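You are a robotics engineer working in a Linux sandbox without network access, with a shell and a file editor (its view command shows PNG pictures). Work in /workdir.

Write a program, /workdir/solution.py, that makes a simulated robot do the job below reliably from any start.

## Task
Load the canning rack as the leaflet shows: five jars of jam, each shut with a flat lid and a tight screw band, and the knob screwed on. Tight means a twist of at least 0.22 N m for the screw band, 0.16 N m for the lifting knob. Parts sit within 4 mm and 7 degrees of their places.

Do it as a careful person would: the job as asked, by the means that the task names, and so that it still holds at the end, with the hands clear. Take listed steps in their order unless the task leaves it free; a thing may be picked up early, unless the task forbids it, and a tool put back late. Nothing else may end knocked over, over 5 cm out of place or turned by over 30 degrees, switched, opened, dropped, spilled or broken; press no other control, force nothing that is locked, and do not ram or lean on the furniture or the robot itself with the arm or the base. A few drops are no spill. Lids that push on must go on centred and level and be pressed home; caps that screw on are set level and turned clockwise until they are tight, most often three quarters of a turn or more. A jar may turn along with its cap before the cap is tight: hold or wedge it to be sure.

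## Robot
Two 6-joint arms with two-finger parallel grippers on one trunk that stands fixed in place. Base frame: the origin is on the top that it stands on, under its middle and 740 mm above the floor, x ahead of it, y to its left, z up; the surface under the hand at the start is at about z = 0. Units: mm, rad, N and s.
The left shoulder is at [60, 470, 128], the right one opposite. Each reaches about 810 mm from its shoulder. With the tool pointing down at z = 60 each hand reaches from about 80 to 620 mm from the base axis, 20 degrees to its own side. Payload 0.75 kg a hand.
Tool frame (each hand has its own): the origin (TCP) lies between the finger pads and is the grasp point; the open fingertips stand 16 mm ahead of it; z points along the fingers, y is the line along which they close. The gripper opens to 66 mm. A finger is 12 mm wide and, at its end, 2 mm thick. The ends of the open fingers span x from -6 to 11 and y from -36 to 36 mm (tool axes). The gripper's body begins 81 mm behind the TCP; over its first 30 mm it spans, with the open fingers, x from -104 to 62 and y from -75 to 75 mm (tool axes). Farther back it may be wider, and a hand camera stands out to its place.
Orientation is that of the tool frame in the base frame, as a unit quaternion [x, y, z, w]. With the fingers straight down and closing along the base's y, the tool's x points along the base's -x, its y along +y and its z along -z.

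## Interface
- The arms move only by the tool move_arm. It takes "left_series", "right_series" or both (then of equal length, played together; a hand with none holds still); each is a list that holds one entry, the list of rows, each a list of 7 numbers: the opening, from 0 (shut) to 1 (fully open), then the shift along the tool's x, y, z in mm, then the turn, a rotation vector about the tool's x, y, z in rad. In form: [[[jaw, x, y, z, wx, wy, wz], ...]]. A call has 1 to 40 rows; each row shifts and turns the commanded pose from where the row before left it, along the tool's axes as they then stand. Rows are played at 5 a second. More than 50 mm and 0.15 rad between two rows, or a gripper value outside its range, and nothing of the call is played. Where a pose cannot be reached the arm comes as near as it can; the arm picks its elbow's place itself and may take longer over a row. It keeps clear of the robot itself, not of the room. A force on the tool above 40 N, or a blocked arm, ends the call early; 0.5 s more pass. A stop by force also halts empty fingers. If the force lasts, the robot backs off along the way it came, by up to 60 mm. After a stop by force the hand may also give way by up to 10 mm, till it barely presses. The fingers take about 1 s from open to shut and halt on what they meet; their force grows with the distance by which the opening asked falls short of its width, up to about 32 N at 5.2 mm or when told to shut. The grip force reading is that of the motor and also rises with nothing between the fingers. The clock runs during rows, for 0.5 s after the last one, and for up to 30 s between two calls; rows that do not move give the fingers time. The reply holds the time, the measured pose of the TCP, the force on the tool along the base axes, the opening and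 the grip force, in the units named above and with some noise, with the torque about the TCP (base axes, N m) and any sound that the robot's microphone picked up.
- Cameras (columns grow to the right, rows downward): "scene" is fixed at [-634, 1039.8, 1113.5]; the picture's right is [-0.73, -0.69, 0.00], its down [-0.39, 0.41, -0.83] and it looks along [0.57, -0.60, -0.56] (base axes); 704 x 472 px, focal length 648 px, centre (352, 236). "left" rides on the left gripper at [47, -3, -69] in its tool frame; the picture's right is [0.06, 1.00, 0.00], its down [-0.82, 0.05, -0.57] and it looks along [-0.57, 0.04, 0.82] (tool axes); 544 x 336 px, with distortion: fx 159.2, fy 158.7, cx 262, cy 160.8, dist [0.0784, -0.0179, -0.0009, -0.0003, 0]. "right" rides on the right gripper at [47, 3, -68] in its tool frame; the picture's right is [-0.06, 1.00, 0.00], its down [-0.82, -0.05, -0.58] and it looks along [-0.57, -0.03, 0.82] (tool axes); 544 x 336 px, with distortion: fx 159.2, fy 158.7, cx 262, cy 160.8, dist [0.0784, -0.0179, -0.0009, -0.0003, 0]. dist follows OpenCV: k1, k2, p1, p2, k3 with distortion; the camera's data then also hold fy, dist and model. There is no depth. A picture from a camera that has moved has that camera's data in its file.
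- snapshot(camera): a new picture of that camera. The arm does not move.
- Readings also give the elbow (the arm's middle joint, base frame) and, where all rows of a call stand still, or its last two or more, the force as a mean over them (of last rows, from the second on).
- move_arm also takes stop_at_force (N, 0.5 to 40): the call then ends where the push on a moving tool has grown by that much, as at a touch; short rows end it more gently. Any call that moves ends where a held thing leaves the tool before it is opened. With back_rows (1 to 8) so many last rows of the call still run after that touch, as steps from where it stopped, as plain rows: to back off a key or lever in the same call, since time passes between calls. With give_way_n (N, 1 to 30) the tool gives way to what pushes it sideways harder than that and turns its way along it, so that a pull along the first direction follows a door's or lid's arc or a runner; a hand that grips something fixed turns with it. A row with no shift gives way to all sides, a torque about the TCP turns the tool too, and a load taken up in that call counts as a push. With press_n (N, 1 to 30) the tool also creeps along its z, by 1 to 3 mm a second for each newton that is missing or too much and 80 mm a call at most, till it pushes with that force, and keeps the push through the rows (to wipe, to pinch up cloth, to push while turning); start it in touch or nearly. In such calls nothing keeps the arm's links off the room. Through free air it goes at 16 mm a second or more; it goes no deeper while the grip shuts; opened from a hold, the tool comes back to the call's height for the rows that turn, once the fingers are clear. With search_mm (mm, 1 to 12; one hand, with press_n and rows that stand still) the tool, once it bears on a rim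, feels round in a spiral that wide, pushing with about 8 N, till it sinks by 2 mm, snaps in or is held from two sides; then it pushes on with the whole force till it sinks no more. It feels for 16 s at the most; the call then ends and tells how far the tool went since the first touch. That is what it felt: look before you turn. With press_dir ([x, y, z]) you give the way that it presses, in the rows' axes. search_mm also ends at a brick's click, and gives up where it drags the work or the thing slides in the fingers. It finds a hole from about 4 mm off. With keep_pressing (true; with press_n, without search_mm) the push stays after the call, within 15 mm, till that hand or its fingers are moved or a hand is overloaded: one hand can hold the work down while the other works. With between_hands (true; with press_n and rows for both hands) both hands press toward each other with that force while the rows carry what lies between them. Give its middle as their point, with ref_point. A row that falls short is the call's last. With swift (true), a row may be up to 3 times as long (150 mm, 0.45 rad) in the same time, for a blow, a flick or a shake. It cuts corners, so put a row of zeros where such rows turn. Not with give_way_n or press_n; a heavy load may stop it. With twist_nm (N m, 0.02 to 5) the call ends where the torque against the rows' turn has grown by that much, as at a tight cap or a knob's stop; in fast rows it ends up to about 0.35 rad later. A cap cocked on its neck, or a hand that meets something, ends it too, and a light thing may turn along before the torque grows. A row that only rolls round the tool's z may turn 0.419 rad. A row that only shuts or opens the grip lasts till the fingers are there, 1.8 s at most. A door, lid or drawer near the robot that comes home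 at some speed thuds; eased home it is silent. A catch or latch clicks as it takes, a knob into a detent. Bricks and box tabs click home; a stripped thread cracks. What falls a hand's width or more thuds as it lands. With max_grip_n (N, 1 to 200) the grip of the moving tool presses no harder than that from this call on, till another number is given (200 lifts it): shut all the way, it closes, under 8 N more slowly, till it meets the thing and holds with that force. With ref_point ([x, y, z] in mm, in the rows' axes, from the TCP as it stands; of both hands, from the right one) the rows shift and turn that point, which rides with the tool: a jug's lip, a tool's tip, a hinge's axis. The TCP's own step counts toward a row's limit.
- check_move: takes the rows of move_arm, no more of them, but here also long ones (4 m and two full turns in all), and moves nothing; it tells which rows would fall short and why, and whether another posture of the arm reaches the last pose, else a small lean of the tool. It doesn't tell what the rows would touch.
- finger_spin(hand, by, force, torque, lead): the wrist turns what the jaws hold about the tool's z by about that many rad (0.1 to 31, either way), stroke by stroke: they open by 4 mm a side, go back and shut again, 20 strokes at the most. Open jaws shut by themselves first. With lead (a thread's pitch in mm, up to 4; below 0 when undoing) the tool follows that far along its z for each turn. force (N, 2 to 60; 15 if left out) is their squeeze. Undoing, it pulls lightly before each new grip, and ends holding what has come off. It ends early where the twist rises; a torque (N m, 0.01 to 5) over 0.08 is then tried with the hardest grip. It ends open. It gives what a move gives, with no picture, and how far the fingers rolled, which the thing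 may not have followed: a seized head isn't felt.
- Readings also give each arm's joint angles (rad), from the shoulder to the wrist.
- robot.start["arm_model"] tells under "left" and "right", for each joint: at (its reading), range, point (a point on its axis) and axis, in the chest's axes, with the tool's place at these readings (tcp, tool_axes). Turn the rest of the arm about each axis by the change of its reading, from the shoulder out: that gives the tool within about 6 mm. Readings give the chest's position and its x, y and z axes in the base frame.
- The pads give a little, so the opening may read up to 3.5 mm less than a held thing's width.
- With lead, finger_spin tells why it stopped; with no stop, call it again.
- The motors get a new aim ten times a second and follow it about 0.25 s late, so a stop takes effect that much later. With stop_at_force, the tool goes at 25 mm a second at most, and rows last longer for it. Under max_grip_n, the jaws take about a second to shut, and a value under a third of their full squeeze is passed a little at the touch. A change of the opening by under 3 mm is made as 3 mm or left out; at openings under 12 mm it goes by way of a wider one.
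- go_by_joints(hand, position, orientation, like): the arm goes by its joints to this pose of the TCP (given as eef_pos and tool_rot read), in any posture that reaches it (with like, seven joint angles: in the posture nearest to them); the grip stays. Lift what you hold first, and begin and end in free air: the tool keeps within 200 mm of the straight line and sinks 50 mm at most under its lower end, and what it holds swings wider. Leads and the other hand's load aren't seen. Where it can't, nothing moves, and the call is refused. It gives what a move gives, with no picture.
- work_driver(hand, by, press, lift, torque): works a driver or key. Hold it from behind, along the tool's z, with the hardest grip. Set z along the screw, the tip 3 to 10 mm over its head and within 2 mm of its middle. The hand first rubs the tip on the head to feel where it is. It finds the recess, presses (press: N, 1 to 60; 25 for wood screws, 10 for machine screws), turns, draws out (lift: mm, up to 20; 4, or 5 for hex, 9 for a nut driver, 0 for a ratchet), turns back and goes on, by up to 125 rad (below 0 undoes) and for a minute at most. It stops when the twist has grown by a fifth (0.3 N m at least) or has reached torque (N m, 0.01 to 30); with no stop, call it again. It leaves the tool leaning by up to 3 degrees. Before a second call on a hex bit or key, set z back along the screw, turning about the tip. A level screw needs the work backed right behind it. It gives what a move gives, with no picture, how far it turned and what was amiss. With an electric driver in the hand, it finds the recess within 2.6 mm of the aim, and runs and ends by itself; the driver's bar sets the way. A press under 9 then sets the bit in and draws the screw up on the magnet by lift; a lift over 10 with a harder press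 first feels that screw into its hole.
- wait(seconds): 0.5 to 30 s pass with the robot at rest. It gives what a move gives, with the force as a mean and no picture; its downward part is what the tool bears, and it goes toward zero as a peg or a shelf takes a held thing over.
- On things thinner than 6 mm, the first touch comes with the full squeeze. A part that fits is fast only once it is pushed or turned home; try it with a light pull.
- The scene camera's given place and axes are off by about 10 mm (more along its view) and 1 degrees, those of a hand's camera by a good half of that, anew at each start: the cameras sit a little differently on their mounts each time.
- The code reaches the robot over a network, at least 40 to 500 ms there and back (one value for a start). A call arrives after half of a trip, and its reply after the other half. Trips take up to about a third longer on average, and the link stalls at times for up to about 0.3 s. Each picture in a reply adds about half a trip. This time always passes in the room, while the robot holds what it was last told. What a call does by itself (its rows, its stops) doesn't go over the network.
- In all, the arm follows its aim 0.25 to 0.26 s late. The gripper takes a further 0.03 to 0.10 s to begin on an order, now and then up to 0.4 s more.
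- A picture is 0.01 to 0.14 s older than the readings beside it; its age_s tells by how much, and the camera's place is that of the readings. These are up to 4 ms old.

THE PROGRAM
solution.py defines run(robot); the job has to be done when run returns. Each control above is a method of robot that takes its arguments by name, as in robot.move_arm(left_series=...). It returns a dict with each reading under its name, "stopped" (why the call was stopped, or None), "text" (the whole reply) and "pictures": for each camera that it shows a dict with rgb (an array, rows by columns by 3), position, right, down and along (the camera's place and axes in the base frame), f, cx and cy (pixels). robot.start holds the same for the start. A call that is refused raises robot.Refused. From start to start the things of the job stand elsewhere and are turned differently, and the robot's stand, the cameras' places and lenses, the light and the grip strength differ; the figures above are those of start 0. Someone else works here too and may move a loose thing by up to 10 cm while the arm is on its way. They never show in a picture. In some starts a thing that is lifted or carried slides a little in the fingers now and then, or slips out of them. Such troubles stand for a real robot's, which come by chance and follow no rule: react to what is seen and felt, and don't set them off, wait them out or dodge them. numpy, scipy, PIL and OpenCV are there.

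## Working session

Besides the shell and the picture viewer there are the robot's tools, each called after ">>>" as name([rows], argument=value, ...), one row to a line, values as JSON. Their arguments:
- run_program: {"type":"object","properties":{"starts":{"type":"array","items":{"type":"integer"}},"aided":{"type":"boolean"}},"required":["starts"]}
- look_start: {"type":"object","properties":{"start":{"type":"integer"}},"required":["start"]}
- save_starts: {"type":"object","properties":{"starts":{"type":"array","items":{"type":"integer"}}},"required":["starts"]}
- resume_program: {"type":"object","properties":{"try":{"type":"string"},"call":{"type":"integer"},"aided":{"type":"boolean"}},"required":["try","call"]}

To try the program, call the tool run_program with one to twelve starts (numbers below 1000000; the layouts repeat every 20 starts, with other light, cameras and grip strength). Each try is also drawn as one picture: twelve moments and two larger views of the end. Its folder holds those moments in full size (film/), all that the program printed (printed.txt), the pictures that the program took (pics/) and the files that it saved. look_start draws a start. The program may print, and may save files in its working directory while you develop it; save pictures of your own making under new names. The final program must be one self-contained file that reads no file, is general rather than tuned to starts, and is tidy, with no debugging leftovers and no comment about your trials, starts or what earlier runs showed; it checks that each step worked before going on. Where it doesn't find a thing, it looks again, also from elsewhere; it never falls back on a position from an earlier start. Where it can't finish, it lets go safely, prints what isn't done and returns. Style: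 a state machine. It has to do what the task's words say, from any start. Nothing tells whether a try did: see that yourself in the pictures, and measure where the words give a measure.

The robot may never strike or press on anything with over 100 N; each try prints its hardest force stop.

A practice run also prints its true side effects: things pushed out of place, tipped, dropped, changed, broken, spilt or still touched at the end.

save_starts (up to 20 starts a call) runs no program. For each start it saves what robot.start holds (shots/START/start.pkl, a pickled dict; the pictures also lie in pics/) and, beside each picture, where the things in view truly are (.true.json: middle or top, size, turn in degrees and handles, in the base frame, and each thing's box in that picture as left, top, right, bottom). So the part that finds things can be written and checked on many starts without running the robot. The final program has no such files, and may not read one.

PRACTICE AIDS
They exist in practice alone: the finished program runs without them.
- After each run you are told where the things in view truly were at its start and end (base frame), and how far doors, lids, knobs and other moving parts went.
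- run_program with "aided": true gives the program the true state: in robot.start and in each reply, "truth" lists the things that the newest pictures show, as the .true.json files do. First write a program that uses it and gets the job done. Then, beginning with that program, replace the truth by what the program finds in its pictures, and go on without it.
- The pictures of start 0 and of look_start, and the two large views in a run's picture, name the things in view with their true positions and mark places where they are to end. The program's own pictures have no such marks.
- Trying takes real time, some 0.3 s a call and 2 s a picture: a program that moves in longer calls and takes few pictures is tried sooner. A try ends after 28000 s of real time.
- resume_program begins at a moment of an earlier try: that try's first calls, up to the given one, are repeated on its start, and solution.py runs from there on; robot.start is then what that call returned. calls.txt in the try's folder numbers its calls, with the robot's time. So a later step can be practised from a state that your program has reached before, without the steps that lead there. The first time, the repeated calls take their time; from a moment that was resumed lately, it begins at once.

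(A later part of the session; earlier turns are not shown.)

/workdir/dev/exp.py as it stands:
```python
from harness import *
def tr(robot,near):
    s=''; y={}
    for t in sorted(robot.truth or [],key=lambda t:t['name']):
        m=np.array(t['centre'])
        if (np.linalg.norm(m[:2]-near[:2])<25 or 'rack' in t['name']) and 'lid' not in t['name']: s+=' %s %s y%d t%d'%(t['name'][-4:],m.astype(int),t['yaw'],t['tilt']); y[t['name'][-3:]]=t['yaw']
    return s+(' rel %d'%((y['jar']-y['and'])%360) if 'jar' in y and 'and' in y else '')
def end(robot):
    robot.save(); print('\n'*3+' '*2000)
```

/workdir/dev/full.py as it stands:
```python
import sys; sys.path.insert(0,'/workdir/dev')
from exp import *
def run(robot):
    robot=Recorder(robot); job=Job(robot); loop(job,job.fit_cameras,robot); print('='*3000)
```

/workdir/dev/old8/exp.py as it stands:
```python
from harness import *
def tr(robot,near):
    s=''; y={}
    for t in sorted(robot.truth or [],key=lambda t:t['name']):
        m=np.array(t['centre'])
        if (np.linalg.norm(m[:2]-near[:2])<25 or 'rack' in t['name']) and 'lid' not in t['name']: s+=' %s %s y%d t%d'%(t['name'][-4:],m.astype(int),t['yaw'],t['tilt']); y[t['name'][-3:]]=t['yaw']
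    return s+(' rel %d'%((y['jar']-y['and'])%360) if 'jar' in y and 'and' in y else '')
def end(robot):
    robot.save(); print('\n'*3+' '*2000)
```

>>> run_program(starts=[100,107,111,112,114,119])

```text
start 100: the program ran to its end; ended at 1430 s after 827 calls; force stops 0; side effects: none; picture: runs/022_start100/film.png
truly, at the start (base frame, mm): canning rack middle [404.0, -63.0, 50.0], turned -89.0 degrees; canning jar middle [288.0, -244.0, 41.0], turned 36.0 degrees; flat lid middle [291.0, 107.0, 19.0], turned 90.0 degrees; canning jar middle [383.0, -258.0, 41.0], turned 93.0 degrees; flat lid middle [375.0, 107.0, 19.0], turned 90.0 degrees; canning jar middle [492.0, -278.0, 41.0], turned -81.0 degrees; flat lid middle [459.0, 107.0, 19.0], turned 90.0 degrees; canning jar middle [302.0, -349.0, 41.0], turned 93.0 degrees; flat lid middle [291.0, 189.0, 19.0], turned 90.0 degrees; canning jar middle [388.0, -344.0, 41.0], turned 93.0 degrees; flat lid middle [375.0, 189.0, 19.0], turned 90.0 degrees; screw band middle [326.0, 266.0, 16.0], turned 90.0 degrees; screw band middle [510.0, 205.0, 13.0], turned 21.0 degrees; screw band middle [451.0, 306.0, 16.0], turned -166.0 degrees; screw band middle [461.0, 401.0, 13.0], turned -116.0 degrees; screw band middle [304.0, 370.0, 16.0], turned -16.0 degrees
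truly, at the end (base frame, mm): canning rack middle [208.0, -37.0, 50.0], turned -116.0 degrees; canning jar middle [255.0, 14.0, 39.0], turned -79.0 degrees; flat lid middle [175.0, 23.0, 72.0], turned -49.0 degrees; canning jar middle [175.0, 23.0, 39.0], turned 40.0 degrees; flat lid middle [255.0, 14.0, 72.0], turned -68.0 degrees; canning jar middle [200.0, -106.0, 39.0], turned -159.0 degrees; flat lid middle [141.0, -48.0, 72.0], turned -70.0 degrees; canning jar middle [271.0, -66.0, 39.0], turned 40.0 degrees; flat lid middle [200.0, -105.0, 72.0], turned -78.0 degrees; canning jar middle [141.0, -49.0, 39.0], turned 8.0 degrees; flat lid middle [270.0, -67.0, 72.0], turned -70.0 degrees; screw band middle [271.0, -66.0, 69.0], turned -172.0 degrees; screw band middle [255.0, 14.0, 69.0], turned 127.0 degrees; screw band middle [175.0, 23.0, 69.0], turned -60.0 degrees; screw band middle [141.0, -49.0, 69.0], turned -21.0 degrees; screw band middle [200.0, -106.0, 69.0], turned 53.0 degrees
=====================================================================================================================================================================================================================================================================================================================================================================================================================================================================================================================================================================================================================================================================================================================================================================================================================================================================================================================================================================================================================================================================================================================================================================================================================================================================================================================================================================================================================================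==============================================================================================================================================================================================================================================================================================================================================================================================================================================================================================================================================================================================================================================================================================================================================================================================================================================================================================================================================================================================================================================================================================================================================================

start 107: the program ran to its end; ended at 2305 s after 1380 calls; force stops 0; side effects: none; picture: runs/022_start107/film.png
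truly, at the start (base frame, mm): canning rack middle [325.0, -65.0, 50.0], turned -90.0 degrees; canning jar middle [233.0, -224.0, 41.0], turned 124.0 degrees; flat lid middle [238.0, 107.0, 19.0], turned 88.0 degrees; canning jar middle [335.0, -242.0, 41.0], turned 92.0 degrees; flat lid middle [322.0, 104.0, 19.0], turned 88.0 degrees; canning jar middle [446.0, -219.0, 41.0], turned 176.0 degrees; flat lid middle [406.0, 100.0, 19.0], turned 88.0 degrees; canning jar middle [199.0, -365.0, 38.0], turned -142.0 degrees; flat lid middle [242.0, 189.0, 19.0], turned 88.0 degrees; canning jar middle [384.0, -366.0, 41.0], turned 69.0 degrees; flat lid middle [326.0, 186.0, 19.0], turned 88.0 degrees; screw band middle [245.0, 271.0, 16.0], turned 88.0 degrees; screw band middle [329.0, 268.0, 16.0], turned 88.0 degrees; screw band middle [413.0, 279.0, 16.0], turned -151.0 degrees; screw band middle [218.0, 394.0, 12.0], turned -47.0 degrees; screw band middle [337.0, 390.0, 15.0], turned 128.0 degrees
truly, at the end (base frame, mm): canning rack middle [209.0, -41.0, 50.0], turned -121.0 degrees; canning jar middle [262.0, 3.0, 39.0], turned -2.0 degrees; flat lid middle [270.0, -75.0, 72.0], turned -53.0 degrees; canning jar middle [180.0, 22.0, 39.0], turned 46.0 degrees; flat lid middle [141.0, -46.0, 72.0], turned -65.0 degrees; canning jar middle [270.0, -76.0, 39.0], turned 135.0 degrees; flat lid middle [262.0, 3.0, 72.0], turned -68.0 degrees; canning jar middle [141.0, -46.0, 39.0], turned -126.0 degrees; flat lid middle [181.0, 22.0, 72.0], turned -60.0 degrees; canning jar middle [196.0, -108.0, 39.0], turned -10.0 degrees; flat lid middle [196.0, -107.0, 72.0], turned -57.0 degrees; screw band middle [196.0, -108.0, 69.0], turned -153.0 degrees; screw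 band middle [270.0, -76.0, 69.0], turned 174.0 degrees; screw band middle [141.0, -46.0, 69.0], turned -39.0 degrees; screw band middle [180.0, 22.0, 69.0], turned 19.0 degrees; screw band middle [262.0, 3.0, 69.0], turned -155.0 degrees
=================================================================================================================================================================================================================================================================================================================================================================================================================================================================================================================================================================================================================================================================================================================================================================================================================================================================================================================================================================================================================================================================================================================================================================================================================================================================================================================================================================================================================================================================================================================================================================================================================================================================================================================================================================================================================================================================================================================================================================================================================================================================================================================================================================================================================================================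==================================================================================================================================================================================================================================================================================================================================================

start 111: the program ran to its end; ended at 1235 s after 766 calls; force stops 0; side effects: none; picture: runs/022_start111/film.png
truly, at the start (base frame, mm): canning rack middle [256.0, -8.0, 50.0], turned -176.0 degrees; canning jar middle [224.0, -229.0, 41.0], turned 98.0 degrees; flat lid middle [241.0, 157.0, 19.0], turned 90.0 degrees; canning jar middle [309.0, -216.0, 41.0], turned 98.0 degrees; flat lid middle [325.0, 157.0, 19.0], turned 90.0 degrees; canning jar middle [415.0, -242.0, 41.0], turned 44.0 degrees; flat lid middle [409.0, 157.0, 19.0], turned 90.0 degrees; canning jar middle [203.0, -331.0, 41.0], turned 158.0 degrees; flat lid middle [241.0, 239.0, 19.0], turned 90.0 degrees; canning jar middle [333.0, -353.0, 39.0], turned -73.0 degrees; flat lid middle [325.0, 239.0, 19.0], turned 90.0 degrees; screw band middle [241.0, 321.0, 16.0], turned 90.0 degrees; screw band middle [325.0, 321.0, 16.0], turned 90.0 degrees; screw band middle [429.0, 357.0, 16.0], turned -105.0 degrees; screw band middle [241.0, 403.0, 16.0], turned 90.0 degrees; screw band middle [325.0, 403.0, 16.0], turned 90.0 degrees
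truly, at the end (base frame, mm): canning rack middle [213.0, -44.0, 50.0], turned 167.0 degrees; canning jar middle [266.0, 0.0, 39.0], turned -16.0 degrees; flat lid middle [266.0, 0.0, 72.0], turned -63.0 degrees; canning jar middle [186.0, 20.0, 39.0], turned 47.0 degrees; flat lid middle [198.0, -112.0, 72.0], turned -93.0 degrees; canning jar middle [273.0, -81.0, 39.0], turned -42.0 degrees; flat lid middle [187.0, 19.0, 72.0], turned -71.0 degrees; canning jar middle [198.0, -112.0, 39.0], turned -25.0 degrees; flat lid middle [273.0, -80.0, 72.0], turned -60.0 degrees; canning jar middle [144.0, -49.0, 39.0], turned 180.0 degrees; flat lid middle [144.0, -50.0, 72.0], turned -89.0 degrees; screw band middle [198.0, -112.0, 69.0], turned 175.0 degrees; screw band middle [273.0, -81.0, 69.0], turned -168.0 degrees; screw band middle [144.0, -49.0, 69.0], turned -16.0 degrees; screw band middle [186.0, 20.0, 69.0], turned 175.0 degrees; screw band middle [266.0, 0.0, 69.0], turned 166.0 degrees
======================================================================================================================================================================================================================================================================================================================================================================================================================================================================================================================================================================================================================================================================================================================================================================================================================================================================================================================================================================================================================================================================================================================================================================================================================================================================================================================================================================================================================================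=============================================================================================================================================================================================================================================================================================================================================================================================================================================================================================================================================================================================================================================================================================================================================================================================================================================================================================================================================================================================================================================================================================================================================================

start 112: the program ran to its end; ended at 2841 s after 1447 calls; force stops 2, the hardest at 146 N; side effects: none; picture: runs/022_start112/film.png
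truly, at the start (base frame, mm): canning rack middle [330.0, -71.0, 50.0], turned -101.0 degrees; canning jar middle [230.0, -257.0, 41.0], turned 86.0 degrees; flat lid middle [248.0, 113.0, 19.0], turned 88.0 degrees; canning jar middle [316.0, -264.0, 41.0], turned 86.0 degrees; flat lid middle [332.0, 111.0, 19.0], turned 88.0 degrees; canning jar middle [402.0, -270.0, 41.0], turned 86.0 degrees; flat lid middle [416.0, 108.0, 19.0], turned 88.0 degrees; canning jar middle [187.0, -367.0, 41.0], turned -28.0 degrees; flat lid middle [251.0, 195.0, 19.0], turned 88.0 degrees; canning jar middle [300.0, -388.0, 41.0], turned -146.0 degrees; flat lid middle [335.0, 193.0, 19.0], turned 88.0 degrees; screw band middle [253.0, 277.0, 16.0], turned 88.0 degrees; screw band middle [337.0, 275.0, 16.0], turned 88.0 degrees; screw band middle [433.0, 226.0, 16.0], turned 74.0 degrees; screw band middle [256.0, 359.0, 16.0], turned 88.0 degrees; screw band middle [455.0, 355.0, 16.0], turned -144.0 degrees
truly, at the end (base frame, mm): canning rack middle [207.0, -35.0, 50.0], turned -115.0 degrees; canning jar middle [255.0, 15.0, 39.0], turned -4.0 degrees; flat lid middle [271.0, -64.0, 72.0], turned -46.0 degrees; canning jar middle [174.0, 26.0, 39.0], turned 48.0 degrees; flat lid middle [139.0, -46.0, 72.0], turned -72.0 degrees; canning jar middle [271.0, -64.0, 39.0], turned 13.0 degrees; flat lid middle [254.0, 15.0, 72.0], turned -50.0 degrees; canning jar middle [139.0, -46.0, 39.0], turned 32.0 degrees; flat lid middle [174.0, 26.0, 72.0], turned -41.0 degrees; canning jar middle [199.0, -103.0, 39.0], turned 145.0 degrees; flat lid middle [199.0, -103.0, 72.0], turned -50.0 degrees; screw band middle [199.0, -103.0, 69.0], turned -142.0 degrees; screw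 band middle [271.0, -64.0, 69.0], turned -180.0 degrees; screw band middle [139.0, -46.0, 69.0], turned -174.0 degrees; screw band middle [255.0, 15.0, 69.0], turned -169.0 degrees; screw band middle [174.0, 26.0, 69.0], turned -34.0 degrees
=============================================================================================================================================================================================================================================================================================================================================================================================================================================================================================================================================================================================================================================================================================================================================================================================================================================================================================================================================================================================================================================================================================================================================================================================================================================================================================================================================================================================================================================================================================================================================================================================================================================================================================================================================================================================================================================================================================================================================================================================================================================================================================================================================================================================================================================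======================================================================================================================================================================================================================================================================================================================================================

start 114: the program ran to its end; ended at 1486 s after 797 calls; force stops 0; side effects: none; picture: runs/022_start114/film.png
truly, at the start (base frame, mm): canning rack middle [261.0, -72.0, 50.0], turned -97.0 degrees; canning jar middle [116.0, -250.0, 37.0], turned 138.0 degrees; flat lid middle [200.0, 102.0, 19.0], turned 89.0 degrees; canning jar middle [262.0, -251.0, 41.0], turned 90.0 degrees; flat lid middle [284.0, 100.0, 19.0], turned 89.0 degrees; canning jar middle [348.0, -251.0, 41.0], turned 90.0 degrees; flat lid middle [368.0, 98.0, 19.0], turned 89.0 degrees; canning jar middle [177.0, -338.0, 41.0], turned 90.0 degrees; flat lid middle [202.0, 184.0, 19.0], turned 89.0 degrees; canning jar middle [263.0, -337.0, 41.0], turned 90.0 degrees; flat lid middle [286.0, 182.0, 19.0], turned 89.0 degrees; screw band middle [205.0, 255.0, 16.0], turned -85.0 degrees; screw band middle [288.0, 264.0, 16.0], turned 89.0 degrees; screw band middle [395.0, 278.0, 16.0], turned 82.0 degrees; screw band middle [206.0, 348.0, 16.0], turned 89.0 degrees; screw band middle [362.0, 386.0, 14.0], turned -45.0 degrees
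truly, at the end (base frame, mm): canning rack middle [197.0, -51.0, 50.0], turned -120.0 degrees; canning jar middle [128.0, -58.0, 39.0], turned -17.0 degrees; flat lid middle [184.0, -120.0, 72.0], turned -29.0 degrees; canning jar middle [249.0, -3.0, 39.0], turned -15.0 degrees; flat lid middle [257.0, -86.0, 72.0], turned -61.0 degrees; canning jar middle [169.0, 12.0, 39.0], turned 37.0 degrees; flat lid middle [169.0, 11.0, 72.0], turned -77.0 degrees; canning jar middle [257.0, -86.0, 39.0], turned 34.0 degrees; flat lid middle [129.0, -58.0, 72.0], turned -68.0 degrees; canning jar middle [184.0, -120.0, 39.0], turned 0.0 degrees; flat lid middle [249.0, -4.0, 72.0], turned -42.0 degrees; screw band middle [184.0, -120.0, 69.0], turned 47.0 degrees; screw band middle [257.0, -86.0, 69.0], turned -170.0 degrees; screw band middle [128.0, -58.0, 69.0], turned 173.0 degrees; screw band middle [249.0, -3.0, 69.0], turned 179.0 degrees; screw band middle [169.0, 12.0, 69.0], turned 31.0 degrees
=======================================================================================================================================================================================================================================================================================================================================================================================================================================================================================================================================================================================================================================================================================================================================================================================================================================================================================================================================================================================================================================================================================================================================================================================================================================================================================================================================================================================================================================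============================================================================================================================================================================================================================================================================================================================================================================================================================================================================================================================================================================================================================================================================================================================================================================================================================================================================================================================================================================================================================================================================================================================================================

start 119: the program ran to its end; ended at 1677 s after 979 calls; force stops 0; side effects: none; picture: runs/022_start119/film.png
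truly, at the start (base frame, mm): canning rack middle [313.0, -58.0, 50.0], turned -90.0 degrees; canning jar middle [234.0, -230.0, 41.0], turned 33.0 degrees; flat lid middle [247.0, 109.0, 19.0], turned 94.0 degrees; canning jar middle [312.0, -258.0, 41.0], turned 81.0 degrees; flat lid middle [331.0, 114.0, 19.0], turned 94.0 degrees; canning jar middle [397.0, -271.0, 41.0], turned 81.0 degrees; flat lid middle [415.0, 119.0, 19.0], turned 94.0 degrees; canning jar middle [196.0, -362.0, 41.0], turned 104.0 degrees; flat lid middle [242.0, 190.0, 19.0], turned 94.0 degrees; canning jar middle [346.0, -386.0, 41.0], turned -14.0 degrees; flat lid middle [326.0, 196.0, 19.0], turned 94.0 degrees; screw band middle [237.0, 272.0, 16.0], turned 94.0 degrees; screw band middle [320.0, 277.0, 16.0], turned 94.0 degrees; screw band middle [451.0, 234.0, 15.0], turned 57.0 degrees; screw band middle [230.0, 380.0, 16.0], turned -177.0 degrees; screw band middle [315.0, 359.0, 16.0], turned 94.0 degrees
truly, at the end (base frame, mm): canning rack middle [200.0, -42.0, 50.0], turned -122.0 degrees; canning jar middle [251.0, 2.0, 39.0], turned -57.0 degrees; flat lid middle [185.0, -109.0, 72.0], turned -36.0 degrees; canning jar middle [174.0, 21.0, 39.0], turned 45.0 degrees; flat lid middle [260.0, -78.0, 72.0], turned -55.0 degrees; canning jar middle [260.0, -79.0, 39.0], turned 5.0 degrees; flat lid middle [251.0, 2.0, 72.0], turned -70.0 degrees; canning jar middle [130.0, -48.0, 39.0], turned -53.0 degrees; flat lid middle [174.0, 22.0, 72.0], turned -46.0 degrees; canning jar middle [185.0, -109.0, 39.0], turned -28.0 degrees; flat lid middle [130.0, -48.0, 72.0], turned 80.0 degrees; screw band middle [185.0, -109.0, 69.0], turned -141.0 degrees; screw band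 middle [260.0, -79.0, 69.0], turned -164.0 degrees; screw band middle [174.0, 21.0, 69.0], turned 120.0 degrees; screw band middle [251.0, 2.0, 69.0], turned -67.0 degrees; screw band middle [130.0, -48.0, 69.0], turned -46.0 degrees
=====================================================================================================================================================================================================================================================================================================================================================================================================================================================================================================================================================================================================================================================================================================================================================================================================================================================================================================================================================================================================================================================================================================================================================================================================================================================================================================================================================================================================================================================================================================================================================================================================================================================================================================================================================================================================================================================================================================================================================================================================================================================================================================================================================================================================================================================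==============================================================================================================================================================================================================================================================================================================================================
```

```bash
cd /workdir; for s in 100 107 111 112 114 119; do echo "== $s"; grep -nE "^[a-z_]+: |NOTE|^Done|^Not done|Traceback|RACK MOVED|\] end" runs/022_start$s/printed.txt | cut -c1-190; done
```

```text
== 100
468:    NOTE 815 stopped in row 5 (right hand): the torque grew by the amount asked; the commanded pose is now the measured one
480:Done: five jars are shut tight in the rack, and the knob is screwed on.
481:[827] end [5, 5, 5, 5, 5] 5
== 107
308:pick: the left arm stopped on its way: it fell short
451:find: no loose knob is to be seen within reach
481:find: no loose knob is to be seen within reach
511:find: no loose knob is to be seen within reach
541:find: no loose knob is to be seen within reach
571:find: no loose knob is to be seen within reach
625:    NOTE 1351 stopped in row 5 (right hand): the torque grew by the amount asked; the commanded pose is now the measured one
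639:    NOTE 1370 stopped in row 2 (right hand): the torque grew by the amount asked; the commanded pose is now the measured one
649:Done: five jars are shut tight in the rack, and the knob is screwed on.
650:[1380] end [5, 5, 5, 5, 5] 5
== 111
86:    NOTE 151 the right upper arm leant on something, up to 45 N
87:    NOTE 151 hardest press of base, trunk or arm so far: 38 N
88:    NOTE 151 stops so far: 1
89:    NOTE 151 stopped in row 4 (right hand): the arm was blocked (upper arm on something outside); the commanded pose is now the measured one
90:pick: the right arm stopped on its way: stopped in row 4 (right hand): the arm was blocked (upper arm on something outside); the commanded pose is now the measured one
93:    NOTE 152 the right upper arm leant on something, up to 4 N
94:    NOTE 152 hardest press of base, trunk or arm so far: 38 N
95:    NOTE 152 stops so far: 1
96:    NOTE 153 hardest press of base, trunk or arm so far: 38 N
97:    NOTE 153 stops so far: 1
98:    NOTE 154 the right upper arm leant on something, up to 7 N
99:    NOTE 154 hardest press of base, trunk or arm so far: 38 N
100:    NOTE 154 stops so far: 1
101:    NOTE 155 the right upper arm leant on something, up to 24 N
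102:    NOTE 155 hardest press of base, trunk or arm so far: 38 N
103:    NOTE 155 stops so far: 1
107:    NOTE 156 hardest press of base, trunk or arm so far: 38 N
108:    NOTE 156 stops so far: 1
110:    NOTE 158 hardest press of base, trunk or arm so far: 38 N
111:    NOTE 158 stops so far: 1
113:    NOTE 160 hardest press of base, trunk or arm so far: 38 N
114:    NOTE 160 stops so far: 1
115:    NOTE 161 hardest press of base, trunk or arm so far: 38 N
116:    NOTE 161 stops so far: 1
117:    NOTE 162 hardest press of base, trunk or arm so far: 38 N
118:    NOTE 162 stops so far: 1
120:    NOTE 163 hardest press of base, trunk or arm so far: 38 N
121:    NOTE 163 stops so far: 1
123:    NOTE 164 hardest press of base, trunk or arm so far: 38 N
124:    NOTE 164 stops so far: 1
126:    NOTE 165 hardest press of base, trunk or arm so far: 38 N
127:    NOTE 165 stops so far: 1
129:    NOTE 166 hardest press of base, trunk or arm so far: 38 N
130:    NOTE 166 stops so far: 1
132:    NOTE 167 hardest press of base, trunk or arm so far: 38 N
133:    NOTE 167 stops so far: 1
134:    NOTE 168 hardest press of base, trunk or arm so far: 38 N
135:    NOTE 168 stops so far: 1
138:    NOTE 170 hardest press of base, trunk or arm so far: 38 N
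139:    NOTE 170 stops so far: 1
140:    NOTE 171 hardest press of base, trunk or arm so far: 38 N
141:    NOTE 171 stops so far: 1
144:    NOTE 173 hardest press of base, trunk or arm so far: 38 N
145:    NOTE 173 stops so far: 1
146:    NOTE 174 hardest press of base, trunk or arm so far: 38 N
147:    NOTE 174 stops so far: 1
149:    NOTE 175 hardest press of base, trunk or arm so far: 38 N
150:    NOTE 175 stops so far: 1
152:    NOTE 176 hardest press of base, trunk or arm so far: 38 N
153:    NOTE 176 stops so far: 1
155:    NOTE 177 hardest press of base, trunk or arm so far: 38 N
156:    NOTE 177 stops so far: 1
158:    NOTE 178 hardest press of base, trunk or arm so far: 38 N
159:    NOTE 178 stops so far: 1
161:    NOTE 179 hardest press of base, trunk or arm so far: 38 N
162:    NOTE 179 stops so far: 1
164:    NOTE 180 hardest press of base, trunk or arm so far: 38 N
165:    NOTE 180 stops so far: 1
166:    NOTE 181 hardest press of base, trunk or arm so far: 38 N
167:    NOTE 181 stops so far: 1
172:    NOTE 183 hardest press of base, trunk or arm so far: 38 N
173:    NOTE 183 stops so far: 1
175:    NOTE 185 hardest press of base, trunk or arm so far: 38 N
176:    NOTE 185 stops so far: 1
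178:    NOTE 187 hardest press of base, trunk or arm so far: 38 N
179:    NOTE 187 stops so far: 1
181:    NOTE 189 hardest press of base, trunk or arm so far: 38 N
182:    NOTE 189 stops so far: 1
183:    NOTE 190 hardest press of base, trunk or arm so far: 38 N
184:    NOTE 190 stops so far: 1
185:    NOTE 191 hardest press of base, trunk or arm so far: 38 N
186:    NOTE 191 stops so far: 1
188:    NOTE 192 hardest press of base, trunk or arm so far: 38 N
189:    NOTE 192 stops so far: 1
191:    NOTE 193 hardest press of base, trunk or arm so far: 38 N
192:    NOTE 193 stops so far: 1
194:    NOTE 194 hardest press of base, trunk or arm so far: 38 N
195:    NOTE 194 stops so far: 1
196:    NOTE 195 hardest press of base, trunk or arm so far: 38 N
197:    NOTE 195 stops so far: 1
200:    NOTE 197 hardest press of base, trunk or arm so far: 38 N
201:    NOTE 197 stops so far: 1
202:    NOTE 198 hardest press of base, trunk or arm so far: 38 N
203:    NOTE 198 stops so far: 1
206:    NOTE 200 hardest press of base, trunk or arm so far: 38 N
207:    NOTE 200 stops so far: 1
208:    NOTE 201 hardest press of base, trunk or arm so far: 38 N
209:    NOTE 201 stops so far: 1
211:    NOTE 202 hardest press of base, trunk or arm so far: 38 N
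212:    NOTE 202 stops so far: 1
214:    NOTE 203 hardest press of base, trunk or arm so far: 38 N
215:    NOTE 203 stops so far: 1
217:    NOTE 204 hardest press of base, trunk or arm so far: 38 N
218:    NOTE 204 stops so far: 1
220:    NOTE 205 hardest press of base, trunk or arm so far: 38 N
221:    NOTE 205 stops so far: 1
223:    NOTE 206 hardest press of base, trunk or arm so far: 38 N
224:    NOTE 206 stops so far: 1
226:    NOTE 207 hardest press of base, trunk or arm so far: 38 N
227:    NOTE 207 stops so far: 1
229:    NOTE 208 hardest press of base, trunk or arm so far: 38 N
230:    NOTE 208 stops so far: 1
231:    NOTE 209 hardest press of base, trunk or arm so far: 38 N
232:    NOTE 209 stops so far: 1
236:    NOTE 211 hardest press of base, trunk or arm so far: 38 N
237:    NOTE 211 stops so far: 1
239:    NOTE 212 hardest press of base, trunk or arm so far: 38 N
240:    NOTE 212 stops so far: 1
241:    NOTE 213 hardest press of base, trunk or arm so far: 38 N
242:    NOTE 213 stops so far: 1
244:    NOTE 215 hardest press of base, trunk or arm so far: 38 N
245:    NOTE 215 stops so far: 1
246:    NOTE 216 hardest press of base, trunk or arm so far: 38 N
247:    NOTE 216 stops so far: 1
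248:    NOTE 217 hardest press of base, trunk or arm so far: 38 N
249:    NOTE 217 stops so far: 1
251:    NOTE 219 hardest press of base, trunk or arm so far: 38 N
252:    NOTE 219 stops so far: 1
253:    NOTE 220 hardest press of base, trunk or arm so far: 38 N
254:    NOTE 220 stops so far: 1
255:    NOTE 221 hardest press of base, trunk or arm so far: 38 N
256:    NOTE 221 stops so far: 1
258:    NOTE 223 hardest press of base, trunk or arm so far: 38 N
259:    NOTE 223 stops so far: 1
260:    NOTE 224 hardest press of base, trunk or arm so far: 38 N
261:    NOTE 224 stops so far: 1
262:    NOTE 225 hardest press of base, trunk or arm so far: 38 N
263:    NOTE 225 stops so far: 1
265:    NOTE 227 hardest press of base, trunk or arm so far: 38 N
266:    NOTE 227 stops so far: 1
267:    NOTE 228 hardest press of base, trunk or arm so far: 38 N
268:    NOTE 228 stops so far: 1
269:    NOTE 229 hardest press of base, trunk or arm so far: 38 N
270:    NOTE 229 stops so far: 1
274:    NOTE 231 hardest press of base, trunk or arm so far: 38 N
275:    NOTE 231 stops so far: 1
276:    NOTE 232 hardest press of base, trunk or arm so far: 38 N
277:    NOTE 232 stops so far: 1
279:    NOTE 234 hardest press of base, trunk or arm so far: 38 N
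280:    NOTE 234 stops so far: 1
282:    NOTE 236 hardest press of base, trunk or arm so far: 38 N
283:    NOTE 236 stops so far: 1
285:    NOTE 238 hardest press of base, trunk or arm so far: 38 N
286:    NOTE 238 stops so far: 1
287:    NOTE 239 hardest press of base, trunk or arm so far: 38 N
288:    NOTE 239 stops so far: 1
290:    NOTE 240 hardest press of base, trunk or arm so far: 38 N
291:    NOTE 240 stops so far: 1
293:    NOTE 241 hardest press of base, trunk or arm so far: 38 N
294:    NOTE 241 stops so far: 1
296:    NOTE 242 hardest press of base, trunk or arm so far: 38 N
297:    NOTE 242 stops so far: 1
299:    NOTE 243 hardest press of base, trunk or arm so far: 38 N
300:    NOTE 243 stops so far: 1
302:    NOTE 244 hardest press of base, trunk or arm so far: 38 N
303:    NOTE 244 stops so far: 1
304:    NOTE 245 hardest press of base, trunk or arm so far: 38 N
305:    NOTE 245 stops so far: 1
308:    NOTE 247 hardest press of base, trunk or arm so far: 38 N
309:    NOTE 247 stops so far: 1
310:    NOTE 248 hardest press of base, trunk or arm so far: 38 N
311:    NOTE 248 stops so far: 1
314:    NOTE 250 hardest press of base, trunk or arm so far: 38 N
315:    NOTE 250 stops so far: 1
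316:    NOTE 251 hardest press of base, trunk or arm so far: 38 N
317:    NOTE 251 stops so far: 1
319:    NOTE 252 hardest press of base, trunk or arm so far: 38 N
320:    NOTE 252 stops so far: 1
322:    NOTE 253 hardest press of base, trunk or arm so far: 38 N
323:    NOTE 253 stops so far: 1
325:    NOTE 254 hardest press of base, trunk or arm so far: 38 N
326:    NOTE 254 stops so far: 1
328:    NOTE 255 hardest press of base, trunk or arm so far: 38 N
329:    NOTE 255 stops so far: 1
331:    NOTE 256 hardest press of base, trunk or arm so far: 38 N
332:    NOTE 256 stops so far: 1
333:    NOTE 257 hardest press of base, trunk or arm so far: 38 N
334:    NOTE 257 stops so far: 1
340:    NOTE 259 hardest press of base, trunk or arm so far: 38 N
341:    NOTE 259 stops so far: 1
343:    NOTE 261 hardest press of base, trunk or arm so far: 38 N
344:    NOTE 261 stops so far: 1
346:    NOTE 263 hardest press of base, trunk or arm so far: 38 N
347:    NOTE 263 stops so far: 1
348:    NOTE 264 hardest press of base, trunk or arm so far: 38 N
349:    NOTE 264 stops so far: 1
351:    NOTE 265 hardest press of base, trunk or arm so far: 38 N
352:    NOTE 265 stops so far: 1
354:    NOTE 266 hardest press of base, trunk or arm so far: 38 N
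355:    NOTE 266 stops so far: 1
356:    NOTE 267 hardest press of base, trunk or arm so far: 38 N
357:    NOTE 267 stops so far: 1
360:    NOTE 269 hardest press of base, trunk or arm so far: 38 N
361:    NOTE 269 stops so far: 1
362:    NOTE 270 hardest press of base, trunk or arm so far: 38 N
363:    NOTE 270 stops so far: 1
366:    NOTE 272 hardest press of base, trunk or arm so far: 38 N
367:    NOTE 272 stops so far: 1
368:    NOTE 273 hardest press of base, trunk or arm so far: 38 N
369:    NOTE 273 stops so far: 1
371:    NOTE 274 hardest press of base, trunk or arm so far: 38 N
372:    NOTE 274 stops so far: 1
374:    NOTE 275 hardest press of base, trunk or arm so far: 38 N
375:    NOTE 275 stops so far: 1
377:    NOTE 276 hardest press of base, trunk or arm so far: 38 N
378:    NOTE 276 stops so far: 1
379:    NOTE 277 hardest press of base, trunk or arm so far: 38 N
380:    NOTE 277 stops so far: 1
386:    NOTE 279 hardest press of base, trunk or arm so far: 38 N
387:    NOTE 279 stops so far: 1
389:    NOTE 281 hardest press of base, trunk or arm so far: 38 N
390:    NOTE 281 stops so far: 1
392:    NOTE 283 hardest press of base, trunk or arm so far: 38 N
393:    NOTE 283 stops so far: 1
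395:    NOTE 285 hardest press of base, trunk or arm so far: 38 N
396:    NOTE 285 stops so far: 1
397:    NOTE 286 hardest press of base, trunk or arm so far: 38 N
398:    NOTE 286 stops so far: 1
400:    NOTE 287 hardest press of base, trunk or arm so far: 38 N
401:    NOTE 287 stops so far: 1
403:    NOTE 288 hardest press of base, trunk or arm so far: 38 N
404:    NOTE 288 stops so far: 1
405:    NOTE 289 hardest press of base, trunk or arm so far: 38 N
406:    NOTE 289 stops so far: 1
409:    NOTE 291 hardest press of base, trunk or arm so far: 38 N
410:    NOTE 291 stops so far: 1
411:    NOTE 292 hardest press of base, trunk or arm so far: 38 N
412:    NOTE 292 stops so far: 1
415:    NOTE 294 hardest press of base, trunk or arm so far: 38 N
416:    NOTE 294 stops so far: 1
417:    NOTE 295 hardest press of base, trunk or arm so far: 38 N
418:    NOTE 295 stops so far: 1
420:    NOTE 296 hardest press of base, trunk or arm so far: 38 N
421:    NOTE 296 stops so far: 1
423:    NOTE 297 hardest press of base, trunk or arm so far: 38 N
424:    NOTE 297 stops so far: 1
426:    NOTE 298 hardest press of base, trunk or arm so far: 38 N
427:    NOTE 298 stops so far: 1
429:    NOTE 299 hardest press of base, trunk or arm so far: 38 N
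430:    NOTE 299 stops so far: 1
432:    NOTE 300 hardest press of base, trunk or arm so far: 38 N
433:    NOTE 300 stops so far: 1
434:    NOTE 301 hardest press of base, trunk or arm so far: 38 N
435:    NOTE 301 stops so far: 1
441:    NOTE 303 hardest press of base, trunk or arm so far: 38 N
442:    NOTE 303 stops so far: 1
444:    NOTE 305 hardest press of base, trunk or arm so far: 38 N
445:    NOTE 305 stops so far: 1
447:    NOTE 307 hardest press of base, trunk or arm so far: 38 N
448:    NOTE 307 stops so far: 1
449:    NOTE 308 hardest press of base, trunk or arm so far: 38 N
450:    NOTE 308 stops so far: 1
452:    NOTE 309 hardest press of base, trunk or arm so far: 38 N
453:    NOTE 309 stops so far: 1
455:    NOTE 310 hardest press of base, trunk or arm so far: 38 N
456:    NOTE 310 stops so far: 1
457:    NOTE 311 hardest press of base, trunk or arm so far: 38 N
458:    NOTE 311 stops so far: 1
461:    NOTE 313 hardest press of base, trunk or arm so far: 38 N
462:    NOTE 313 stops so far: 1
463:    NOTE 314 hardest press of base, trunk or arm so far: 38 N
464:    NOTE 314 stops so far: 1
467:    NOTE 316 hardest press of base, trunk or arm so far: 38 N
468:    NOTE 316 stops so far: 1
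469:    NOTE 317 hardest press of base, trunk or arm so far: 38 N
470:    NOTE 317 stops so far: 1
472:    NOTE 318 hardest press of base, trunk or arm so far: 38 N
473:    NOTE 318 stops so far: 1
475:    NOTE 319 hardest press of base, trunk or arm so far: 38 N
476:    NOTE 319 stops so far: 1
478:    NOTE 320 hardest press of base, trunk or arm so far: 38 N
479:    NOTE 320 stops so far: 1
480:    NOTE 321 hardest press of base, trunk or arm so far: 38 N
481:    NOTE 321 stops so far: 1
487:    NOTE 323 hardest press of base, trunk or arm so far: 38 N
488:    NOTE 323 stops so far: 1
490:    NOTE 325 hardest press of base, trunk or arm so far: 38 N
491:    NOTE 325 stops so far: 1
< truncated lines 296-1018 >
...449:    NOTE 745 hardest press of base, trunk or arm so far: 38 N
1450:    NOTE 745 stops so far: 1
1451:    NOTE 746 hardest press of base, trunk or arm so far: 38 N
1452:    NOTE 746 stops so far: 1
1454:    NOTE 747 hardest press of base, trunk or arm so far: 38 N
1455:    NOTE 747 stops so far: 1
1456:    NOTE 748 hardest press of base, trunk or arm so far: 38 N
1457:    NOTE 748 stops so far: 1
1458:    NOTE 749 hardest press of base, trunk or arm so far: 38 N
1459:    NOTE 749 stops so far: 1
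1460:    NOTE 750 hardest press of base, trunk or arm so far: 38 N
1461:    NOTE 750 stops so far: 1
1462:    NOTE 751 hardest press of base, trunk or arm so far: 38 N
1463:    NOTE 751 stops so far: 1
1464:    NOTE 752 hardest press of base, trunk or arm so far: 38 N
1465:    NOTE 752 stops so far: 1
1466:    NOTE 752 stopped in row 6 (right hand): the torque grew by the amount asked; the commanded pose is now the measured one
1468:    NOTE 753 hardest press of base, trunk or arm so far: 38 N
1469:    NOTE 753 stops so far: 1
1470:    NOTE 754 hardest press of base, trunk or arm so far: 38 N
1471:    NOTE 754 stops so far: 1
1473:    NOTE 755 hardest press of base, trunk or arm so far: 38 N
1474:    NOTE 755 stops so far: 1
1476:    NOTE 756 hardest press of base, trunk or arm so far: 38 N
1477:    NOTE 756 stops so far: 1
1479:    NOTE 757 hardest press of base, trunk or arm so far: 38 N
1480:    NOTE 757 stops so far: 1
1482:    NOTE 758 hardest press of base, trunk or arm so far: 38 N
1483:    NOTE 758 stops so far: 1
1485:    NOTE 759 hardest press of base, trunk or arm so far: 38 N
1486:    NOTE 759 stops so far: 1
1488:    NOTE 760 hardest press of base, trunk or arm so far: 38 N
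1489:    NOTE 760 stops so far: 1
1491:    NOTE 761 hardest press of base, trunk or arm so far: 38 N
1492:    NOTE 761 stops so far: 1
1494:    NOTE 762 hardest press of base, trunk or arm so far: 38 N
1495:    NOTE 762 stops so far: 1
1497:    NOTE 763 hardest press of base, trunk or arm so far: 38 N
1498:    NOTE 763 stops so far: 1
1499:    NOTE 764 hardest press of base, trunk or arm so far: 38 N
1500:    NOTE 764 stops so far: 1
1504:    NOTE 766 hardest press of base, trunk or arm so far: 38 N
1505:    NOTE 766 stops so far: 1
1506:Done: five jars are shut tight in the rack, and the knob is screwed on.
1507:[766] end [5, 5, 5, 5, 5] 5
== 112
80:pick: the jar isn't where it was seen
474:find: no loose knob is to be seen within reach
504:find: no loose knob is to be seen within reach
534:find: no loose knob is to be seen within reach
560:    NOTE 1099 stops so far: 1, the hardest at 146 N
561:    NOTE 1099 stopped in row 5 (right hand): the force on the tool passed its limit at 146 N (the readings are from after the stop); the commanded pose is now the m
562:find: the right arm stopped on its way: stopped in row 5 (right hand): the force on the tool passed its limit at 146 N (the readings are from after the stop); the commanded pose is now t
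565:    NOTE 1100 stops so far: 1, the hardest at 146 N
566:    NOTE 1101 stops so far: 1, the hardest at 146 N
569:    NOTE 1102 stops so far: 1, the hardest at 146 N
571:    NOTE 1104 stops so far: 1, the hardest at 146 N
572:    NOTE 1106 stops so far: 1, the hardest at 146 N
574:    NOTE 1108 stops so far: 1, the hardest at 146 N
575:    NOTE 1110 stops so far: 1, the hardest at 146 N
577:    NOTE 1112 stops so far: 1, the hardest at 146 N
578:    NOTE 1114 stops so far: 1, the hardest at 146 N
580:    NOTE 1116 stops so far: 1, the hardest at 146 N
581:    NOTE 1118 stops so far: 1, the hardest at 146 N
583:    NOTE 1120 stops so far: 1, the hardest at 146 N
584:    NOTE 1122 stops so far: 1, the hardest at 146 N
586:    NOTE 1124 stops so far: 1, the hardest at 146 N
587:    NOTE 1126 stops so far: 1, the hardest at 146 N
589:    NOTE 1128 stops so far: 1, the hardest at 146 N
590:    NOTE 1130 stops so far: 1, the hardest at 146 N
592:    NOTE 1132 stops so far: 1, the hardest at 146 N
594:    NOTE 1134 stops so far: 1, the hardest at 146 N
595:    NOTE 1136 stops so far: 2, the hardest at 146 N
596:    NOTE 1136 stopped in row 13 (right hand): the force on the tool passed its limit at 67 N (the readings are from after the stop); the commanded pose is now the m
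597:examine_knob: the right arm stopped on its way: stopped in row 13 (right hand): the force on the tool passed its limit at 67 N (the readings are from after the stop); the commanded pose 
600:    NOTE 1137 stops so far: 2, the hardest at 146 N
601:    NOTE 1138 stops so far: 2, the hardest at 146 N
602:    NOTE 1139 stops so far: 2, the hardest at 146 N
603:    NOTE 1140 stops so far: 2, the hardest at 146 N
606:    NOTE 1141 stops so far: 2, the hardest at 146 N
608:    NOTE 1143 stops so far: 2, the hardest at 146 N
609:    NOTE 1145 stops so far: 2, the hardest at 146 N
611:    NOTE 1147 stops so far: 2, the hardest at 146 N
612:    NOTE 1149 stops so far: 2, the hardest at 146 N
614:    NOTE 1151 stops so far: 2, the hardest at 146 N
615:    NOTE 1153 stops so far: 2, the hardest at 146 N
617:    NOTE 1155 stops so far: 2, the hardest at 146 N
618:    NOTE 1157 stops so far: 2, the hardest at 146 N
620:    NOTE 1159 stops so far: 2, the hardest at 146 N
621:    NOTE 1161 stops so far: 2, the hardest at 146 N
623:    NOTE 1163 stops so far: 2, the hardest at 146 N
624:    NOTE 1165 stops so far: 2, the hardest at 146 N
626:    NOTE 1167 stops so far: 2, the hardest at 146 N
627:    NOTE 1169 stops so far: 2, the hardest at 146 N
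629:    NOTE 1171 stops so far: 2, the hardest at 146 N
630:    NOTE 1173 stops so far: 2, the hardest at 146 N
632:    NOTE 1175 stops so far: 2, the hardest at 146 N
633:    NOTE 1177 stops so far: 2, the hardest at 146 N
635:    NOTE 1179 stops so far: 2, the hardest at 146 N
636:    NOTE 1181 stops so far: 2, the hardest at 146 N
638:    NOTE 1183 stops so far: 2, the hardest at 146 N
639:    NOTE 1185 stops so far: 2, the hardest at 146 N
641:    NOTE 1187 stops so far: 2, the hardest at 146 N
642:    NOTE 1189 stops so far: 2, the hardest at 146 N
644:    NOTE 1191 stops so far: 2, the hardest at 146 N
645:    NOTE 1193 stops so far: 2, the hardest at 146 N
647:    NOTE 1195 stops so far: 2, the hardest at 146 N
648:    NOTE 1197 stops so far: 2, the hardest at 146 N
650:    NOTE 1199 stops so far: 2, the hardest at 146 N
651:    NOTE 1201 stops so far: 2, the hardest at 146 N
653:    NOTE 1203 stops so far: 2, the hardest at 146 N
654:    NOTE 1205 stops so far: 2, the hardest at 146 N
656:    NOTE 1207 stops so far: 2, the hardest at 146 N
657:    NOTE 1209 stops so far: 2, the hardest at 146 N
659:    NOTE 1211 stops so far: 2, the hardest at 146 N
660:    NOTE 1213 stops so far: 2, the hardest at 146 N
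662:    NOTE 1215 stops so far: 2, the hardest at 146 N
663:    NOTE 1217 stops so far: 2, the hardest at 146 N
665:    NOTE 1219 stops so far: 2, the hardest at 146 N
666:    NOTE 1221 stops so far: 2, the hardest at 146 N
668:    NOTE 1223 stops so far: 2, the hardest at 146 N
669:    NOTE 1225 stops so far: 2, the hardest at 146 N
671:    NOTE 1227 stops so far: 2, the hardest at 146 N
672:    NOTE 1229 stops so far: 2, the hardest at 146 N
674:    NOTE 1231 stops so far: 2, the hardest at 146 N
675:    NOTE 1233 stops so far: 2, the hardest at 146 N
677:    NOTE 1235 stops so far: 2, the hardest at 146 N
678:    NOTE 1237 stops so far: 2, the hardest at 146 N
679:find: no loose knob is to be seen within reach
682:    NOTE 1239 stops so far: 2, the hardest at 146 N
683:    NOTE 1240 stops so far: 2, the hardest at 146 N
687:    NOTE 1241 stops so far: 2, the hardest at 146 N
688:    NOTE 1243 stops so far: 2, the hardest at 146 N
690:    NOTE 1245 stops so far: 2, the hardest at 146 N
691:    NOTE 1247 stops so far: 2, the hardest at 146 N
693:    NOTE 1249 stops so far: 2, the hardest at 146 N
694:    NOTE 1251 stops so far: 2, the hardest at 146 N
696:    NOTE 1253 stops so far: 2, the hardest at 146 N
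697:    NOTE 1255 stops so far: 2, the hardest at 146 N
699:    NOTE 1257 stops so far: 2, the hardest at 146 N
700:    NOTE 1259 stops so far: 2, the hardest at 146 N
702:    NOTE 1261 stops so far: 2, the hardest at 146 N
703:    NOTE 1263 stops so far: 2, the hardest at 146 N
705:    NOTE 1265 stops so far: 2, the hardest at 146 N
706:    NOTE 1267 stops so far: 2, the hardest at 146 N
708:    NOTE 1269 stops so far: 2, the hardest at 146 N
709:    NOTE 1271 stops so far: 2, the hardest at 146 N
711:    NOTE 1273 stops so far: 2, the hardest at 146 N
712:    NOTE 1275 stops so far: 2, the hardest at 146 N
714:    NOTE 1277 stops so far: 2, the hardest at 146 N
715:    NOTE 1279 stops so far: 2, the hardest at 146 N
717:    NOTE 1281 stops so far: 2, the hardest at 146 N
718:    NOTE 1283 stops so far: 2, the hardest at 146 N
720:    NOTE 1285 stops so far: 2, the hardest at 146 N
721:    NOTE 1287 stops so far: 2, the hardest at 146 N
723:    NOTE 1289 stops so far: 2, the hardest at 146 N
724:    NOTE 1291 stops so far: 2, the hardest at 146 N
726:    NOTE 1293 stops so far: 2, the hardest at 146 N
727:    NOTE 1295 stops so far: 2, the hardest at 146 N
729:    NOTE 1297 stops so far: 2, the hardest at 146 N
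730:    NOTE 1299 stops so far: 2, the hardest at 146 N
732:    NOTE 1301 stops so far: 2, the hardest at 146 N
733:    NOTE 1303 stops so far: 2, the hardest at 146 N
735:    NOTE 1305 stops so far: 2, the hardest at 146 N
736:    NOTE 1307 stops so far: 2, the hardest at 146 N
738:    NOTE 1309 stops so far: 2, the hardest at 146 N
739:    NOTE 1311 stops so far: 2, the hardest at 146 N
741:    NOTE 1313 stops so far: 2, the hardest at 146 N
742:    NOTE 1315 stops so far: 2, the hardest at 146 N
744:    NOTE 1317 stops so far: 2, the hardest at 146 N
745:    NOTE 1319 stops so far: 2, the hardest at 146 N
747:    NOTE 1321 stops so far: 2, the hardest at 146 N
748:    NOTE 1323 stops so far: 2, the hardest at 146 N
750:    NOTE 1325 stops so far: 2, the hardest at 146 N
751:    NOTE 1327 stops so far: 2, the hardest at 146 N
753:    NOTE 1329 stops so far: 2, the hardest at 146 N
754:    NOTE 1331 stops so far: 2, the hardest at 146 N
756:    NOTE 1333 stops so far: 2, the hardest at 146 N
757:    NOTE 1335 stops so far: 2, the hardest at 146 N
759:    NOTE 1337 stops so far: 2, the hardest at 146 N
760:    NOTE 1339 stops so far: 2, the hardest at 146 N
761:find: no loose knob is to be seen within reach
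764:    NOTE 1341 stops so far: 2, the hardest at 146 N
765:    NOTE 1342 stops so far: 2, the hardest at 146 N
769:    NOTE 1343 stops so far: 2, the hardest at 146 N
770:    NOTE 1345 stops so far: 2, the hardest at 146 N
772:    NOTE 1347 stops so far: 2, the hardest at 146 N
773:    NOTE 1349 stops so far: 2, the hardest at 146 N
775:    NOTE 1351 stops so far: 2, the hardest at 146 N
776:    NOTE 1353 stops so far: 2, the hardest at 146 N
778:    NOTE 1355 stops so far: 2, the hardest at 146 N
779:    NOTE 1357 stops so far: 2, the hardest at 146 N
781:    NOTE 1359 stops so far: 2, the hardest at 146 N
782:    NOTE 1361 stops so far: 2, the hardest at 146 N
784:    NOTE 1363 stops so far: 2, the hardest at 146 N
785:    NOTE 1365 stops so far: 2, the hardest at 146 N
787:    NOTE 1367 stops so far: 2, the hardest at 146 N
788:    NOTE 1369 stops so far: 2, the hardest at 146 N
790:    NOTE 1371 stops so far: 2, the hardest at 146 N
791:    NOTE 1373 stops so far: 2, the hardest at 146 N
793:    NOTE 1375 stops so far: 2, the hardest at 146 N
794:    NOTE 1377 stops so far: 2, the hardest at 146 N
796:    NOTE 1379 stops so far: 2, the hardest at 146 N
797:    NOTE 1381 stops so far: 2, the hardest at 146 N
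799:    NOTE 1383 stops so far: 2, the hardest at 146 N
800:    NOTE 1385 stops so far: 2, the hardest at 146 N
802:    NOTE 1387 stops so far: 2, the hardest at 146 N
803:    NOTE 1389 stops so far: 2, the hardest at 146 N
805:    NOTE 1391 stops so far: 2, the hardest at 146 N
806:    NOTE 1393 stops so far: 2, the hardest at 146 N
808:    NOTE 1395 stops so far: 2, the hardest at 146 N
809:    NOTE 1397 stops so far: 2, the hardest at 146 N
811:    NOTE 1399 stops so far: 2, the hardest at 146 N
812:    NOTE 1401 stops so far: 2, the hardest at 146 N
814:    NOTE 1403 stops so far: 2, the hardest at 146 N
815:    NOTE 1405 stops so far: 2, the hardest at 146 N
817:    NOTE 1407 stops so far: 2, the hardest at 146 N
818:    NOTE 1409 stops so far: 2, the hardest at 146 N
820:    NOTE 1411 stops so far: 2, the hardest at 146 N
821:    NOTE 1413 stops so far: 2, the hardest at 146 N
823:    NOTE 1415 stops so far: 2, the hardest at 146 N
824:    NOTE 1417 stops so far: 2, the hardest at 146 N
826:    NOTE 1419 stops so far: 2, the hardest at 146 N
827:    NOTE 1421 stops so far: 2, the hardest at 146 N
829:    NOTE 1423 stops so far: 2, the hardest at 146 N
830:    NOTE 1425 stops so far: 2, the hardest at 146 N
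832:    NOTE 1427 stops so far: 2, the hardest at 146 N
833:    NOTE 1429 stops so far: 2, the hardest at 146 N
835:    NOTE 1431 stops so far: 2, the hardest at 146 N
836:    NOTE 1433 stops so far: 2, the hardest at 146 N
838:    NOTE 1435 stops so far: 2, the hardest at 146 N
839:    NOTE 1437 stops so far: 2, the hardest at 146 N
841:    NOTE 1439 stops so far: 2, the hardest at 146 N
842:    NOTE 1441 stops so far: 2, the hardest at 146 N
843:find: no loose knob is to be seen within reach
846:    NOTE 1443 stops so far: 2, the hardest at 146 N
847:    NOTE 1444 stops so far: 2, the hardest at 146 N
850:    NOTE 1445 stops so far: 2, the hardest at 146 N
851:    NOTE 1446 stops so far: 2, the hardest at 146 N
852:    NOTE 1447 stops so far: 2, the hardest at 146 N
853:Not done: the knob isn't screwed tight.
854:[1447] end [5, 5, 5, 5, 5] 0
== 114
221:place: the rack doesn't show
472:    NOTE 785 stopped in row 6 (right hand): the torque grew by the amount asked; the commanded pose is now the measured one
484:Done: five jars are shut tight in the rack, and the knob is screwed on.
485:[797] end [5, 5, 5, 5, 5] 5
== 119
4:fit_arms: the sightings of the rack don't agree
9:fit_arms: the sightings of the rack don't agree
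14:fit_arms: the sightings of the rack don't agree
418:tighten: a band didn't come tight
481:pick: the knob isn't where it was seen
510:    NOTE 901 stopped in row 6 (right hand): the torque grew by the amount asked; the commanded pose is now the measured one
524:    NOTE 920 stopped in row 2 (right hand): the torque grew by the amount asked; the commanded pose is now the measured one
538:    NOTE 940 stopped in row 2 (right hand): the torque grew by the amount asked; the commanded pose is now the measured one
553:screw_knob: the knob isn't down and tight
559:    RACK MOVED [-1.58  0.63  0.    0.    0.   -0.15]
560:    NOTE 964 stopped in row 2 (right hand): the torque grew by the amount asked; the commanded pose is now the measured one
575:Done: five jars are shut tight in the rack, and the knob is screwed on.
576:[979] end [5, 5, 5, 5, 5] 5
```

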